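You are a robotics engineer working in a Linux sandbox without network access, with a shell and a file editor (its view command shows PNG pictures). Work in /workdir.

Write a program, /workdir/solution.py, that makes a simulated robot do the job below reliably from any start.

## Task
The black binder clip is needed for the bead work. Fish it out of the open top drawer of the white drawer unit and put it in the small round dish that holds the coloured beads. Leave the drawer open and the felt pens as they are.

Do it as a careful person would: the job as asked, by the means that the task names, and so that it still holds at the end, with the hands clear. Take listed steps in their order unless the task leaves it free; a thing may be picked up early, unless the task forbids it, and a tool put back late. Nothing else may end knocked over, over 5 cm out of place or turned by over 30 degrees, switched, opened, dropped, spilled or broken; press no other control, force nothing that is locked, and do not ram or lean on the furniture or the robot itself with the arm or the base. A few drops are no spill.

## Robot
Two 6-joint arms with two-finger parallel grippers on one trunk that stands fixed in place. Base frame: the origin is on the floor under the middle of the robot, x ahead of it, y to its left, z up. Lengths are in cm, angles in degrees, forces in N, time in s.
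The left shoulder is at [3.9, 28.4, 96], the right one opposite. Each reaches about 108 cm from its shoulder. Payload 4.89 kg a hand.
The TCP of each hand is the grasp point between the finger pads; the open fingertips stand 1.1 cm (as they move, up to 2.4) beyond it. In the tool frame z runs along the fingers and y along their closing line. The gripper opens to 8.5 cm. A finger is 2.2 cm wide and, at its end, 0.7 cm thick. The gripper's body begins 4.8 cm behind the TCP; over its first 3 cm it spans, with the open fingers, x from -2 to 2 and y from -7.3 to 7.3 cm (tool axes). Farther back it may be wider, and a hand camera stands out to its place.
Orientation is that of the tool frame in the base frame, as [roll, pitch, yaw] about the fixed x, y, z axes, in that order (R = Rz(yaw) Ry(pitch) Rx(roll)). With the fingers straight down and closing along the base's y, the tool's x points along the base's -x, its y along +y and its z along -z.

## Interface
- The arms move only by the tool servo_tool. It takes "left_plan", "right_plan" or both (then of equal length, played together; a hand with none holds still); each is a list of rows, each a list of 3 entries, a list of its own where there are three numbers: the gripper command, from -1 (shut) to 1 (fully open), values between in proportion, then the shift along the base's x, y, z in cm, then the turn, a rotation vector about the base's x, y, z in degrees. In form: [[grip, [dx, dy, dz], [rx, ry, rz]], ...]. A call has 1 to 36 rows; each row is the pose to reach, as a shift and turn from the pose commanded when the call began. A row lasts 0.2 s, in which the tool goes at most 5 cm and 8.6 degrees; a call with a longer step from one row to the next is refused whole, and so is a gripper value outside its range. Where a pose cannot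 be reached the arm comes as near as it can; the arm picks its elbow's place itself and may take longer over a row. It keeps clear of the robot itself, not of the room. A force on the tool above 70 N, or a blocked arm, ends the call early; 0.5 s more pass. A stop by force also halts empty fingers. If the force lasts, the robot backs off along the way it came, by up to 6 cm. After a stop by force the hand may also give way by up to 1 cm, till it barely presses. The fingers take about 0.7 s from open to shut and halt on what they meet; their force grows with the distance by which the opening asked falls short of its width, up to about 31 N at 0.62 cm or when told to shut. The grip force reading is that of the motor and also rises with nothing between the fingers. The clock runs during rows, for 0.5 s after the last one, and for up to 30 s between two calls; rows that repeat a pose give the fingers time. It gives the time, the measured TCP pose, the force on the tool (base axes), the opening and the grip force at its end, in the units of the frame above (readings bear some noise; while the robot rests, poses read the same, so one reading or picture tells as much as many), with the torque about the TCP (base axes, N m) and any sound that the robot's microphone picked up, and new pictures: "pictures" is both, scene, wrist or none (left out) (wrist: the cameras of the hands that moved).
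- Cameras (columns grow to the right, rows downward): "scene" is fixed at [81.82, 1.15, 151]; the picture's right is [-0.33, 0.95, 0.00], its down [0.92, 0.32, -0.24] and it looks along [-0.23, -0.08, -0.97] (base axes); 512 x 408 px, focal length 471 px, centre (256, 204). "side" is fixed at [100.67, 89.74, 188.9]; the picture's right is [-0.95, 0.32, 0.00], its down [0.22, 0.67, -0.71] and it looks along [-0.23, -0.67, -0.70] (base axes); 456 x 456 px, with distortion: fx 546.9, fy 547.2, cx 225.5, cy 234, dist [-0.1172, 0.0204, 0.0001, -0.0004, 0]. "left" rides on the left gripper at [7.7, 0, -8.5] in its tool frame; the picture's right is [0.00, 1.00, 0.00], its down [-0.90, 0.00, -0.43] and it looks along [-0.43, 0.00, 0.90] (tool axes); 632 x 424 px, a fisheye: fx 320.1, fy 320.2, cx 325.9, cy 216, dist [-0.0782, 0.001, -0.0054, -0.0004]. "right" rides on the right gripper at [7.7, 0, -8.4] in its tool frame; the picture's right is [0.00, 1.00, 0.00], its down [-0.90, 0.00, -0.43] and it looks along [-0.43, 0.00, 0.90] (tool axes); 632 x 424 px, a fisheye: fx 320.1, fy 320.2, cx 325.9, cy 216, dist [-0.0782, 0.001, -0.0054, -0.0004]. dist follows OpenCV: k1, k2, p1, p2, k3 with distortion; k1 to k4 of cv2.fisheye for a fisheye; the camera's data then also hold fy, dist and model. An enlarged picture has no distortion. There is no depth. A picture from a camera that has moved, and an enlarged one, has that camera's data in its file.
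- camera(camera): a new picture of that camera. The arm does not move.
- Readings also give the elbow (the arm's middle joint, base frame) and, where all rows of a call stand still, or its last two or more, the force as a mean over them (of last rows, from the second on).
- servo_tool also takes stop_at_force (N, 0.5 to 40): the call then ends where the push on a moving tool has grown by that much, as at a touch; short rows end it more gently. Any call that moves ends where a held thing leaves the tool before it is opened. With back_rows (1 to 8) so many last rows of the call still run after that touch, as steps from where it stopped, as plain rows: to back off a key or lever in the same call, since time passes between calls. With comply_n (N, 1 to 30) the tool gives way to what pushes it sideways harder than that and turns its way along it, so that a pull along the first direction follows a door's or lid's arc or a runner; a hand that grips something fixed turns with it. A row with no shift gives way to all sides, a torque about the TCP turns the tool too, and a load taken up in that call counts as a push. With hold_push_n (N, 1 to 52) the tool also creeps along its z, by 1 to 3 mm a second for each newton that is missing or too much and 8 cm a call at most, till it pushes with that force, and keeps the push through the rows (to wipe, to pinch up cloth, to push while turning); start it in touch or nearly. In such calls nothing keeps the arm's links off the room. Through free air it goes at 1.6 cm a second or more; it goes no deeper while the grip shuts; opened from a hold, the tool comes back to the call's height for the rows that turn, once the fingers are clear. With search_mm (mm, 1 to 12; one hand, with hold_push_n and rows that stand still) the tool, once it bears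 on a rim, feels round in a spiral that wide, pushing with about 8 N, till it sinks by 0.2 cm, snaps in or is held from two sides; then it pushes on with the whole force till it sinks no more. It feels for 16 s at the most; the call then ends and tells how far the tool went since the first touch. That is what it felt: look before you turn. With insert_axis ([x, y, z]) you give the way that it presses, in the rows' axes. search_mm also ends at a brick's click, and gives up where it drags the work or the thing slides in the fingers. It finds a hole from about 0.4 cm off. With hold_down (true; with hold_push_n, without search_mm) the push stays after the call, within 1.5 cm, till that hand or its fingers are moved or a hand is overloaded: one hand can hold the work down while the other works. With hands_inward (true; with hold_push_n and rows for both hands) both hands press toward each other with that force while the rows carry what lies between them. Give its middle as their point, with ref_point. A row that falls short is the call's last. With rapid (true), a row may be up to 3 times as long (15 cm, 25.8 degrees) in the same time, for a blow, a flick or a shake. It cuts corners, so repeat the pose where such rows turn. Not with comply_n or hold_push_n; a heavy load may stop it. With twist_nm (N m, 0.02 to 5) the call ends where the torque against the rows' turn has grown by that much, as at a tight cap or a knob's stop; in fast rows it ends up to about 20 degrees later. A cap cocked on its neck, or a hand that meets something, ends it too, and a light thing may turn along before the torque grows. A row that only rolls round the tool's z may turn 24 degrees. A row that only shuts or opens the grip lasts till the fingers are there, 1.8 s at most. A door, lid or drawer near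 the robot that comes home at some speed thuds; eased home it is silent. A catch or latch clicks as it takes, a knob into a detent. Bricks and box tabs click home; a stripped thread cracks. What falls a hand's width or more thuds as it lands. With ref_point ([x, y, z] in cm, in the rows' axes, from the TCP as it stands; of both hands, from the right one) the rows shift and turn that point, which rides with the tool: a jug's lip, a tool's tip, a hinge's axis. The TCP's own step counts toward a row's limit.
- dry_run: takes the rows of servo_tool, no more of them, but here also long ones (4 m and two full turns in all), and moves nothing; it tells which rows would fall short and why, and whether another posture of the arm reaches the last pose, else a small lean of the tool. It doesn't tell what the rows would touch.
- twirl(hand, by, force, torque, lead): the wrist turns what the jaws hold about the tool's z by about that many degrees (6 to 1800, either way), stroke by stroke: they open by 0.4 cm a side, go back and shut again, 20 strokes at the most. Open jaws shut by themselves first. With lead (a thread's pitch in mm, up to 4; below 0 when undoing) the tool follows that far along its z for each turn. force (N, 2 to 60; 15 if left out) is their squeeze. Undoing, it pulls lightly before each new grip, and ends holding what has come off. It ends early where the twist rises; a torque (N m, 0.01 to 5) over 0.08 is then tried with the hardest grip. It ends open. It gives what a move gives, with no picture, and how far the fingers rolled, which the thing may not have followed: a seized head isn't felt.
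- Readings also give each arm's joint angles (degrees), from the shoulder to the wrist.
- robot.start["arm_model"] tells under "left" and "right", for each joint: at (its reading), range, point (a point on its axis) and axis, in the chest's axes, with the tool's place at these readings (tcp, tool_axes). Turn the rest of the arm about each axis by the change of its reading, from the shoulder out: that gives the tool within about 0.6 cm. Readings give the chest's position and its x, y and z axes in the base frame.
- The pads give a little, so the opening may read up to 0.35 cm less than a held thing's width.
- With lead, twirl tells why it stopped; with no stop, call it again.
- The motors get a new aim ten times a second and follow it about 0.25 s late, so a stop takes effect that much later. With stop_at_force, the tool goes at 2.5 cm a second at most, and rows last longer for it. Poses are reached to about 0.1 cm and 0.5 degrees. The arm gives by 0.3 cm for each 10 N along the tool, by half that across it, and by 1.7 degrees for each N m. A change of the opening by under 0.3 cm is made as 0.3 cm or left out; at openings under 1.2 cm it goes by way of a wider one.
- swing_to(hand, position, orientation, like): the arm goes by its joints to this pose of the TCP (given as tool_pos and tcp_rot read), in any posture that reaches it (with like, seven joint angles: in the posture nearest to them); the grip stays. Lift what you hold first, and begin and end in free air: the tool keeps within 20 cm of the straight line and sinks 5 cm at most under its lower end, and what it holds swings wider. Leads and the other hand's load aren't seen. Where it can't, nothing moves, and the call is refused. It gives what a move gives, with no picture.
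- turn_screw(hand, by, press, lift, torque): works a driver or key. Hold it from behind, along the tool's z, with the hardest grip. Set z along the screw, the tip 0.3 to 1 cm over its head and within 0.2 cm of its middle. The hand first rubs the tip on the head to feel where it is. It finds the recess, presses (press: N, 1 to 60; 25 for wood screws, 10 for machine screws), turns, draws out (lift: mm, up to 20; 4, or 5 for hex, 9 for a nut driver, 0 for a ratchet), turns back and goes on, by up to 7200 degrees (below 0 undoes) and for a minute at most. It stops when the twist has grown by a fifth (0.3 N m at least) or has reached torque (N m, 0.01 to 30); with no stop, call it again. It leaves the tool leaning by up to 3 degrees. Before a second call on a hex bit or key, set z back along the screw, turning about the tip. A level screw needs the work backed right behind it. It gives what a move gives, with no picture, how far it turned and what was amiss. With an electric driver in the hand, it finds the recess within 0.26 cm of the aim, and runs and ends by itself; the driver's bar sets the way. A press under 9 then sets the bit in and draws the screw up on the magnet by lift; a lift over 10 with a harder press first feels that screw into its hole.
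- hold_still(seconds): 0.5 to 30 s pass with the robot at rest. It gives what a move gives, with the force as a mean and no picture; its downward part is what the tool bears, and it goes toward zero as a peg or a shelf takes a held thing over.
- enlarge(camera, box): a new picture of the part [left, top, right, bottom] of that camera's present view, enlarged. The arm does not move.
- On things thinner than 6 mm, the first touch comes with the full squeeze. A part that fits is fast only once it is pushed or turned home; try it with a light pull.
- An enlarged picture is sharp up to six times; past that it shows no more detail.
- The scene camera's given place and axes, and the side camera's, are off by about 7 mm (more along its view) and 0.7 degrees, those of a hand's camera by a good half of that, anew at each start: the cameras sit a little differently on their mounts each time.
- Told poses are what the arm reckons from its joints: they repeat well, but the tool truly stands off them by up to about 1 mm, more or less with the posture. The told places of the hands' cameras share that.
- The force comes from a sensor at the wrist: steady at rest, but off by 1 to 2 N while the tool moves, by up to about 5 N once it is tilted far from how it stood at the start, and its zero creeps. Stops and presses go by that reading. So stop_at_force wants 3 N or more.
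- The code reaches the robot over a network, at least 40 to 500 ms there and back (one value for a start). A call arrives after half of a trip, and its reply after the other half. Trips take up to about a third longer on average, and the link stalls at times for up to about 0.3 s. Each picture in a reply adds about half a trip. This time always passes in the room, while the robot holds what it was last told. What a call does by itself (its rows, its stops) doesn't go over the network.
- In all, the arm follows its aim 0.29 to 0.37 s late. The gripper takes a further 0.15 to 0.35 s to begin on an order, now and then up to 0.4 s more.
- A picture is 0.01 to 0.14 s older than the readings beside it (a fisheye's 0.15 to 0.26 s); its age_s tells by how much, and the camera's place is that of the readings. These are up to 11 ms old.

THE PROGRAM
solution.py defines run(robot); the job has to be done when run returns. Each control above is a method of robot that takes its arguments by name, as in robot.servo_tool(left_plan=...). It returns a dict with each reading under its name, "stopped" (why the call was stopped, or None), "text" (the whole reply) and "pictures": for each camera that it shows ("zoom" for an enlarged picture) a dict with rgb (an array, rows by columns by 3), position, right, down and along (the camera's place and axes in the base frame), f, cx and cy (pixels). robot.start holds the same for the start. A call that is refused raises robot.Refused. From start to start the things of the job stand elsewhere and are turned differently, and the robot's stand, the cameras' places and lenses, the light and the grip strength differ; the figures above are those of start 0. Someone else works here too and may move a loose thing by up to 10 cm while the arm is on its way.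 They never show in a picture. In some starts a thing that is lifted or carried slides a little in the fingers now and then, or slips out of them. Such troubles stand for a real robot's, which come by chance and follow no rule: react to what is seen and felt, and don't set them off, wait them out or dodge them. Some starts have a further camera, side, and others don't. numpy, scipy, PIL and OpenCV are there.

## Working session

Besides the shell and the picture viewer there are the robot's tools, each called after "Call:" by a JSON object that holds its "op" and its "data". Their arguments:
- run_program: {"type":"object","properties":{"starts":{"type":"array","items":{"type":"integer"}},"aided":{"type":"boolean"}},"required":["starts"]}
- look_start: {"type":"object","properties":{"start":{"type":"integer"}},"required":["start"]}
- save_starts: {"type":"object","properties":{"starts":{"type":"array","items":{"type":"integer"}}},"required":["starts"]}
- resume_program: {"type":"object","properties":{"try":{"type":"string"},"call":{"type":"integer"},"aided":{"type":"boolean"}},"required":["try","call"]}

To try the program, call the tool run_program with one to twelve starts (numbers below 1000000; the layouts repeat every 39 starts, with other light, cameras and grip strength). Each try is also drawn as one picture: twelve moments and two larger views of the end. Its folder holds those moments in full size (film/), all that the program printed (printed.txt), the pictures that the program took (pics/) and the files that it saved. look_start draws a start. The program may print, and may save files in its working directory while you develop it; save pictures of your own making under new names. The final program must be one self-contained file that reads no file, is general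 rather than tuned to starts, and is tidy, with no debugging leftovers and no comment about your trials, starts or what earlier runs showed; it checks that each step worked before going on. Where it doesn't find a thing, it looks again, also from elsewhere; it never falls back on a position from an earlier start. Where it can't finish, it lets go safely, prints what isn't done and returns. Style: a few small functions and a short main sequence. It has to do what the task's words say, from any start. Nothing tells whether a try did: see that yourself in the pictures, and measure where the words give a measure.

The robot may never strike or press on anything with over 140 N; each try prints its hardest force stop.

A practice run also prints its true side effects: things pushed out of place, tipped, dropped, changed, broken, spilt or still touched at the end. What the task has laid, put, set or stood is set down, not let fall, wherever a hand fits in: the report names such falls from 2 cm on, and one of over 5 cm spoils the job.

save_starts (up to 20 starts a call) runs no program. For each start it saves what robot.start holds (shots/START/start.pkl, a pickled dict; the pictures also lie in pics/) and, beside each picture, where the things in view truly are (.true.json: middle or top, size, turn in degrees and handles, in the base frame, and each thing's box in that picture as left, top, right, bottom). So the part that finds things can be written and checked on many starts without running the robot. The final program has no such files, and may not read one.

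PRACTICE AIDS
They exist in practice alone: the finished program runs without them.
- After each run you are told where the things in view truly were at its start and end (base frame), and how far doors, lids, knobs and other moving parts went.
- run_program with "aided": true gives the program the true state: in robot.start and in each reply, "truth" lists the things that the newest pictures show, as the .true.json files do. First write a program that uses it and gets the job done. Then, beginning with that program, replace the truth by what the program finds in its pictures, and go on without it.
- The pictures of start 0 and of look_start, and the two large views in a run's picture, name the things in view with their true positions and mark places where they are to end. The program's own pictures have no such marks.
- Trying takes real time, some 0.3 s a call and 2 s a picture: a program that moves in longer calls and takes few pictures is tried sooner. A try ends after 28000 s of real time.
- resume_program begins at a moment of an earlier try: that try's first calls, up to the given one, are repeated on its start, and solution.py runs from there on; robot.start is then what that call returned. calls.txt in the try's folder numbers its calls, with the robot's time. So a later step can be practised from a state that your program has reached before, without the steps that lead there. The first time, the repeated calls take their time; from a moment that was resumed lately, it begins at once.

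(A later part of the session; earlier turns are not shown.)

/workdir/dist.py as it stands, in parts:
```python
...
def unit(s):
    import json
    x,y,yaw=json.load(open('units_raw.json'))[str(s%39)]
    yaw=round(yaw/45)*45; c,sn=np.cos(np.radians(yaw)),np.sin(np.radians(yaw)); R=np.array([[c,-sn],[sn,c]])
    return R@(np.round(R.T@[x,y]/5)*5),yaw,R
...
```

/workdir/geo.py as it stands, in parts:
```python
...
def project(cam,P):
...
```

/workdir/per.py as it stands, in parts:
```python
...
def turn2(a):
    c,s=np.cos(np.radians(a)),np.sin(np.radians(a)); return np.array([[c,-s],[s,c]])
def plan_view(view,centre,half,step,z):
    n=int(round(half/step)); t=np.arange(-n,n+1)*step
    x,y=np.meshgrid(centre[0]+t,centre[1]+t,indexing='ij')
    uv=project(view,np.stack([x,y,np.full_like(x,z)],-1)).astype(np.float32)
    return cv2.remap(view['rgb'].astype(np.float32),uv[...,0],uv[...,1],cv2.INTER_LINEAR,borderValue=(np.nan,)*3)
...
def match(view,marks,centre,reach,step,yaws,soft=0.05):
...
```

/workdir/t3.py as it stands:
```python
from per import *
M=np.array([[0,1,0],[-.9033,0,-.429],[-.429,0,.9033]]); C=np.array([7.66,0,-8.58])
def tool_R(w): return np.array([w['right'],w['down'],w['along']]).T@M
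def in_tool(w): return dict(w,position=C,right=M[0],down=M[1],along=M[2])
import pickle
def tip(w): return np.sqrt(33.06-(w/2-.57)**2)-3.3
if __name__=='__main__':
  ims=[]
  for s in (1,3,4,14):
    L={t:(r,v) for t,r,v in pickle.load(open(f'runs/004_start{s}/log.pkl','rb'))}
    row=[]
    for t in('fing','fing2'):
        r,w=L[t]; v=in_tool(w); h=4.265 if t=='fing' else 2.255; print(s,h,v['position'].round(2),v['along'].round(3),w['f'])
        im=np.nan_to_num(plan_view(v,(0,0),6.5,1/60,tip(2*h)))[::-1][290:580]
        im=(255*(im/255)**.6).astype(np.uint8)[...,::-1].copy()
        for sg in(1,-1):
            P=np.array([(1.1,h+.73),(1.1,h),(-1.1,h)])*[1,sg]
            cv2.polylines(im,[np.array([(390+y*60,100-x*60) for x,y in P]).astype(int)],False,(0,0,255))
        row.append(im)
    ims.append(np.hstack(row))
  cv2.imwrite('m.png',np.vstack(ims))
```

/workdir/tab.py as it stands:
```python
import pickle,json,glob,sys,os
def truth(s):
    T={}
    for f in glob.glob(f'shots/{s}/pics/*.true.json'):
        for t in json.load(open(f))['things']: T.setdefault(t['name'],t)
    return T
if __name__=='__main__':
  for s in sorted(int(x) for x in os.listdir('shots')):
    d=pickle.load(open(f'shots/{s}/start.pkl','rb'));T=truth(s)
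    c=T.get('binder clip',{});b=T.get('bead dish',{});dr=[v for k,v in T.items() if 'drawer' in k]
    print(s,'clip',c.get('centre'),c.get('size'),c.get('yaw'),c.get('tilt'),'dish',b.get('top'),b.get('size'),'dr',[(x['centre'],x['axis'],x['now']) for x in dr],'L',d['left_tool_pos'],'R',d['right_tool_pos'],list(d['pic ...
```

View /workdir/m.png

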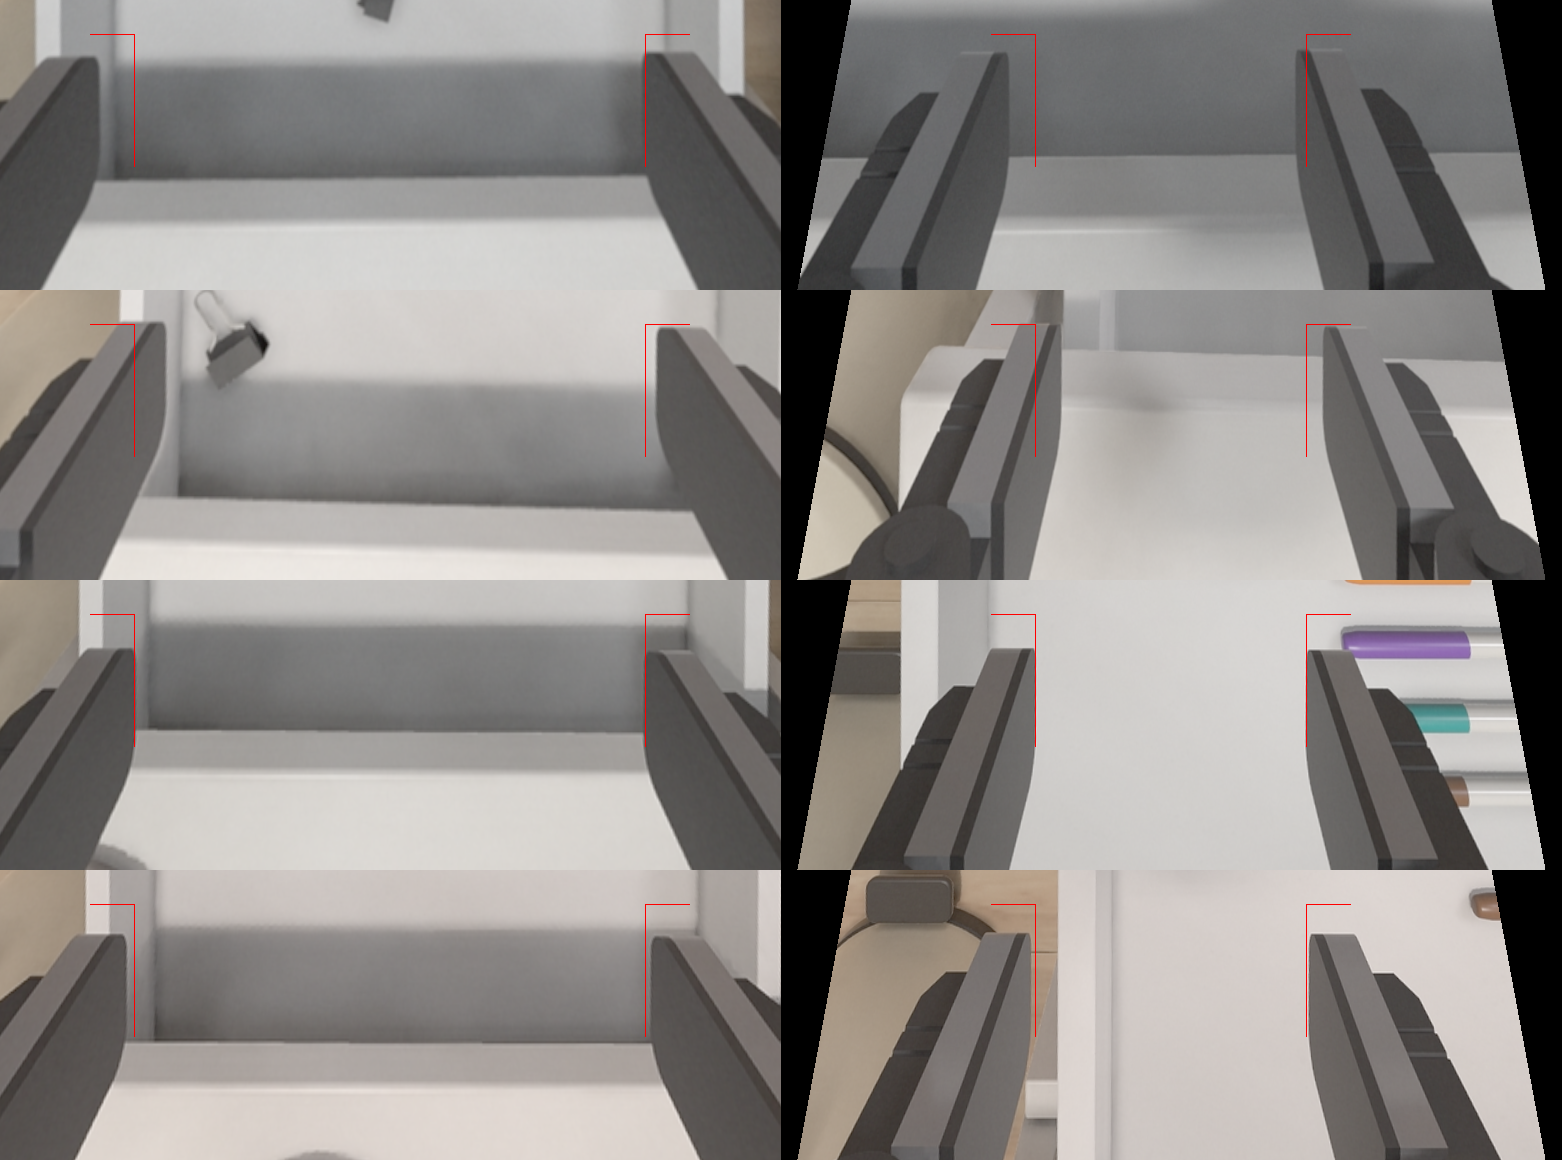

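```bash
cd /workdir; cat > t4.py <<'E'
from per import *
from t3 import M,C,tool_R,in_tool,tip
import pickle,time
def finger_marks(h=4.265,t=1.1):
    P=[]
    for s in(1,-1):
        for z in(t-.8,t-2.2,t-3.5):
            for x,y in((1.1,h),(1.1,h+.75),(-1.1,h)):
                if x>0 and y>h and z<t-1: continue
                d=np.array([x,s*y])-C[:2]; d/=np.hypot(*d)
                for k in(-.15,.15): P.append([*(np.array([x,s*y])+k*d),z,np.degrees(np.arctan2(d[0],-d[1]))])
        for x in(-.5,-.25,0,.25,.5): P.append([x,s*h,t,90])
        for y in(.15,.3,.45,.6):
            P+=[[.87,s*(h+y),t,0]]*2
    return np.array(P)
def calib(w):
    v=in_tool(w); m=finger_marks(); best=[]
    for dz in np.arange(-1.3,1.31,.1):
        best.append((*match(dict(v,position=C+[0,0,dz]),m,(0,0),1.4,.04,np.arange(-1.5,1.6,.5),.04),dz))
    sc,xy,yaw,dz=max(best,key=lambda b:b[0])
    return sc,np.array([-xy[0],-xy[1],dz]),yaw
if __name__=='__main__':
  A=[]
  for s in (1,3,4,14):
    L={t:(r,v) for t,r,v in pickle.load(open(f'runs/004_start{s}/log.pkl','rb'))}
    d=pickle.load(open(f'shots/{s}/start.pkl','rb')); t=time.time()
    for w in(d['pictures']['right'],L['over'][1],L['fing'][1]):
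        sc,dl,yaw=calib(w); print(s,'%.2f'%sc,dl.round(2),yaw,end=' | ')
    print(time.time()-t)
  for s in range(40):
    d=pickle.load(open(f'shots/{s}/start.pkl','rb')); sc,dl,yaw=calib(d['pictures']['right']); A.append([sc,*dl,yaw])
  A=np.array(A); print(A.mean(0).round(2),A.std(0).round(2),A.min(0).round(2),A.max(0).round(2))
E
time python3 t4.py
```

```text
1 0.82 [-0.28  0.32  0.5 ] -0.5 | 1 0.80 [-0.28  0.32  0.5 ] -0.5 | 1 0.82 [-0.28  0.28  0.5 ] -0.5 | 7.885847568511963
3 0.87 [ 0.08 -0.32 -0.4 ] 0.5 | 3 0.83 [-0.   -0.36 -0.4 ] 0.5 | 3 0.79 [ 0.04 -0.36 -0.4 ] 0.0 | 5.423235654830933
4 0.89 [ 0.44  0.04 -0.1 ] 0.0 | 4 0.78 [ 0.44  0.04 -0.1 ] 0.5 | 4 0.78 [ 0.44 -0.   -0.1 ] 0.0 | 5.165763854980469
14 0.88 [0.12 0.04 0.2 ] 0.5 | 14 0.84 [0.12 0.04 0.2 ] 0.0 | 14 0.85 [0.12 0.04 0.2 ] -0.5 | 6.177144289016724
[ 0.85  0.04 -0.01  0.01 -0.1 ] [0.03 0.3  0.2  0.4  0.32] [ 0.8  -0.68 -0.44 -0.9  -0.5 ] [0.92 0.64 0.52 0.8  0.5 ]
real	1m58.922s
user	1m46.484s
sys	0m18.070s
```

```bash
cd /workdir; cat > t5.py <<'E'
from t4 import *
from tab import truth
from dist import unit
from scipy.spatial.transform import Rotation as Rot
def fix(w,dl,yaw):
    R=tool_R(w); Q=R@Rot.from_euler('z',-yaw,degrees=True).as_matrix()@R.T
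    p=np.array([*(turn2(-yaw)@(C[:2]+dl[:2])),C[2]+dl[2]])-C
    return dict(w,position=w['position']+R@p,right=Q@w['right'],down=Q@w['down'],along=Q@w['along'])
def local(w,o,yaw):
    R=Rot.from_euler('z',yaw,degrees=True).as_matrix()
    return dict(w,position=(w['position']-[o[0],o[1],0])@R,**{k:w[k]@R for k in('right','down','along')})
def show(w,z,half,res,c=(0,0),g=1):
    im=np.nan_to_num(plan_view(w,c,half,1/res,z)); im=(255*(im/255)**.7).astype(np.uint8)[...,::-1].copy(); n=len(im)//2
    for k in np.arange(-(half//g),half//g+1)*g:
        i=min(int(n+k*res),len(im)-1); im[i,::4]=im[::4,i]=(0,0,255) if k else (0,255,0)
    return im
if __name__=='__main__':
  D={};rows=[]
  for s in (1,3,4,14):
    L={t:v for t,r,v in pickle.load(open(f'runs/004_start{s}/log.pkl','rb'))}
    _,dl,yaw=calib(L['over']); D[s]={t:fix(v,dl,yaw) for t,v in L.items()}
    T=truth(s); c=T['binder clip']; b=T['bead dish']['top']
    ims=[show(local(D[s][t],c['centre'],c['yaw']),z,3,50) for t,z in(('clipz',50.7),('clipz',49.85),('clip2z',49.85))]+[show(local(D[s][t],b,0),63.1,5,30) for t in('dishz','dish2z')]
    rows.append(np.hstack(ims))
  pickle.dump(D,open('cal.pkl','wb')); cv2.imwrite('m.png',np.vstack(rows))
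E
rm m.png; python3 t5.py
```

```text
(no output)
```

View /workdir/m.png

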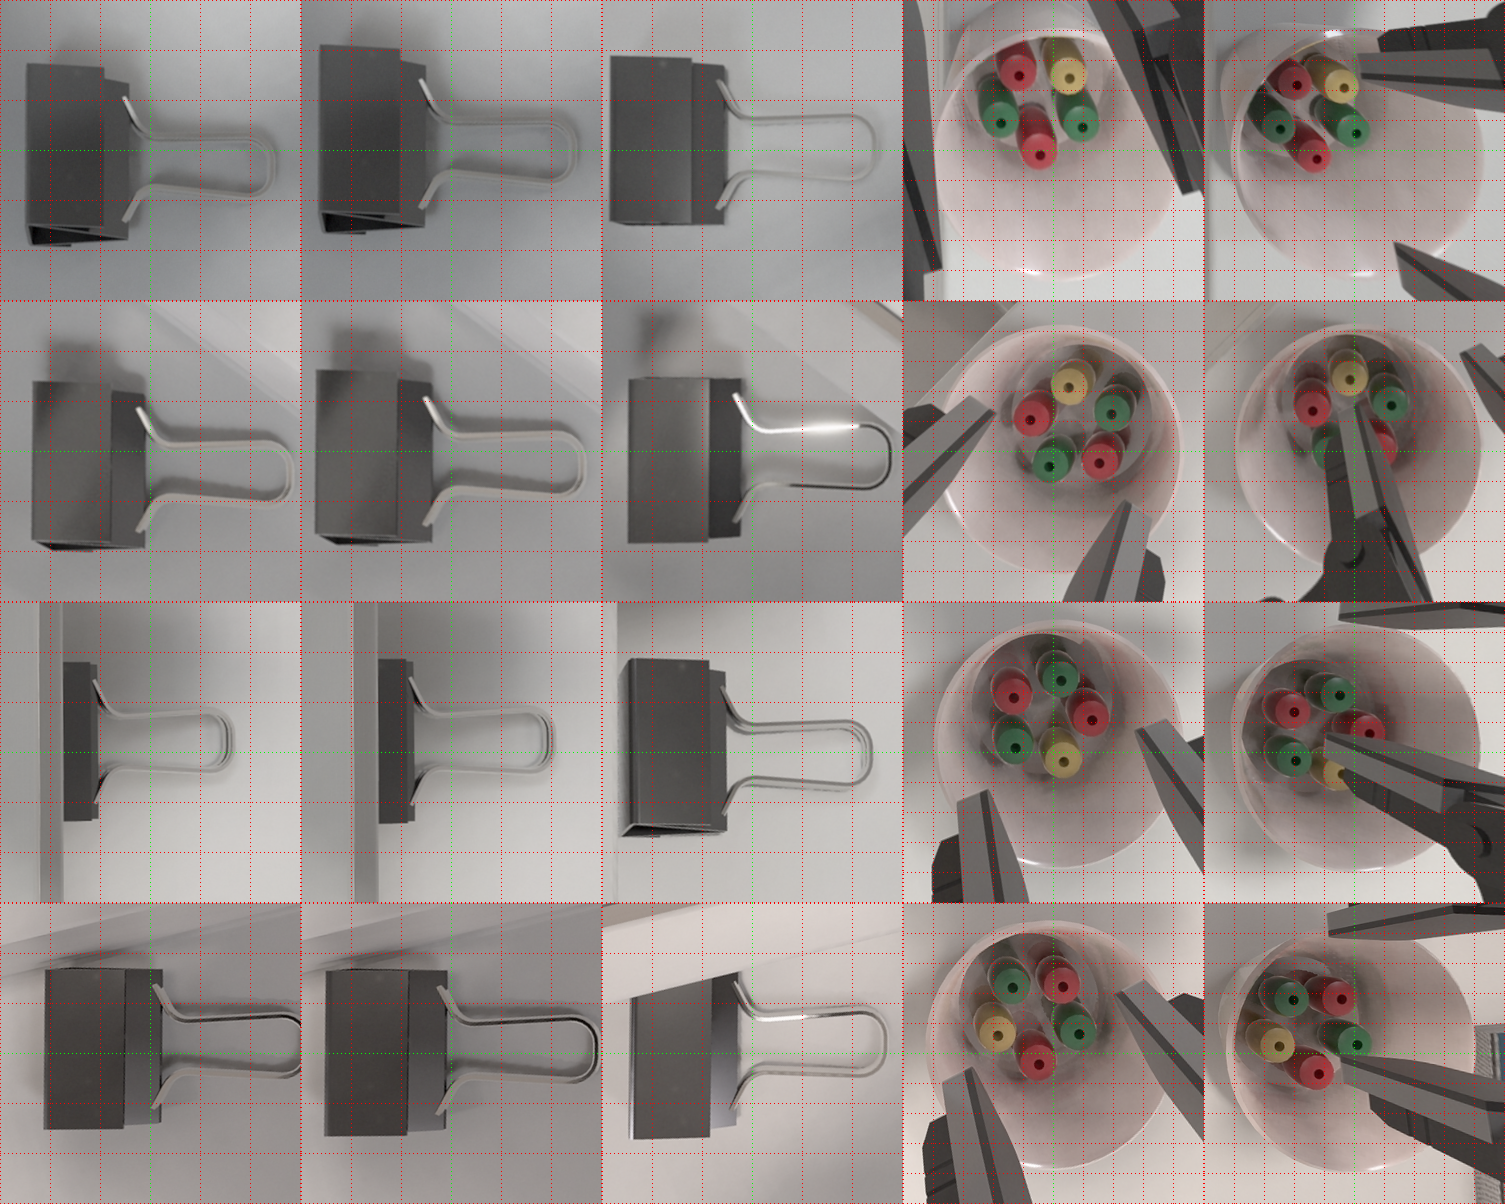

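```bash
cd /workdir; cat > t6.py <<'E'
from t5 import *
D=pickle.load(open('cal.pkl','rb'))
V=[local(D[s][t],*unit(s)[:2]) for s in D for t in('over','clip','clip2','dish','dish2')]
def prof(axis,rng,span,z):
    t=np.arange(rng[0],rng[1],.05); l=np.linspace(*span,40); tot=0
    for v in V:
        A,B=np.meshgrid(t,l,indexing='ij'); P=np.stack([A,B,0*A+z] if axis==0 else [B,A,0*A+z],-1)
        uv=project(v,P).astype(np.float32); im=cv2.remap(v['rgb'].astype(np.float32),uv[...,0],uv[...,1],1,borderValue=(np.nan,)*3)
        g=np.abs(np.gradient(cv2.GaussianBlur(np.log(im.mean(2)+20),(0,0),1.5),axis=0)); g=np.nan_to_num(g/(g+.015)); tot=tot+g.mean(1)
    return t,tot/len(V)
from scipy.ndimage import maximum_filter
for name,axis,rng,span in(('front',0,(-32,-24),(-14,14)),('top edge',0,(-3,3),(-14,14)),('right',1,(-20,-14),(-25,-3)),('left',1,(14,20),(-25,-3)),('topside',1,(-24,-18),(2,20))):
    zs=np.arange(48,62,.2); S=np.array([prof(axis,rng,span,z)[1] for z in zs]); t=prof(axis,rng,span,50)[0]
    pk=np.argwhere(S==maximum_filter(S,(11,11))); pk=sorted(pk,key=lambda k:-S[tuple(k)])[:6]
    print(name,[(round(float(t[j]),2),round(float(zs[i]),1),round(float(S[i,j]),2)) for i,j in pk])
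E
python3 t6.py; python3 -c "
import pickle
print(pickle.load(open('runs/004_start3/log.pkl','rb'))[0][1].keys())"
```

```text
front [(-27.7, 57.4, 0.31), (-27.95, 54.8, 0.3), (-26.9, 48.8, 0.29), (-27.3, 55.2, 0.29), (-29.75, 57.2, 0.29), (-26.5, 54.8, 0.28)]
top edge [(0.4, 57.8, 0.42), (2.05, 48.4, 0.39), (1.5, 49.0, 0.38), (1.0, 49.6, 0.38), (0.45, 59.8, 0.37), (-0.3, 58.4, 0.36)]
right [(-17.75, 54.8, 0.38), (-16.55, 54.6, 0.36), (-18.3, 51.2, 0.34), (-17.1, 48.0, 0.31), (-15.95, 55.8, 0.3), (-16.0, 49.6, 0.3)]
left [(16.6, 49.0, 0.47), (17.85, 54.8, 0.47), (16.6, 54.8, 0.43), (17.8, 48.0, 0.39), (18.9, 53.2, 0.36), (15.35, 56.8, 0.34)]
topside [(-20.9, 60.2, 0.38), (-21.05, 58.0, 0.27), (-22.45, 57.4, 0.25), (-23.35, 53.4, 0.25), (-21.4, 54.8, 0.25), (-20.3, 56.8, 0.24)]
dict_keys(['stopped', 'text', 'taken', 'truth', 'pictures'])
```

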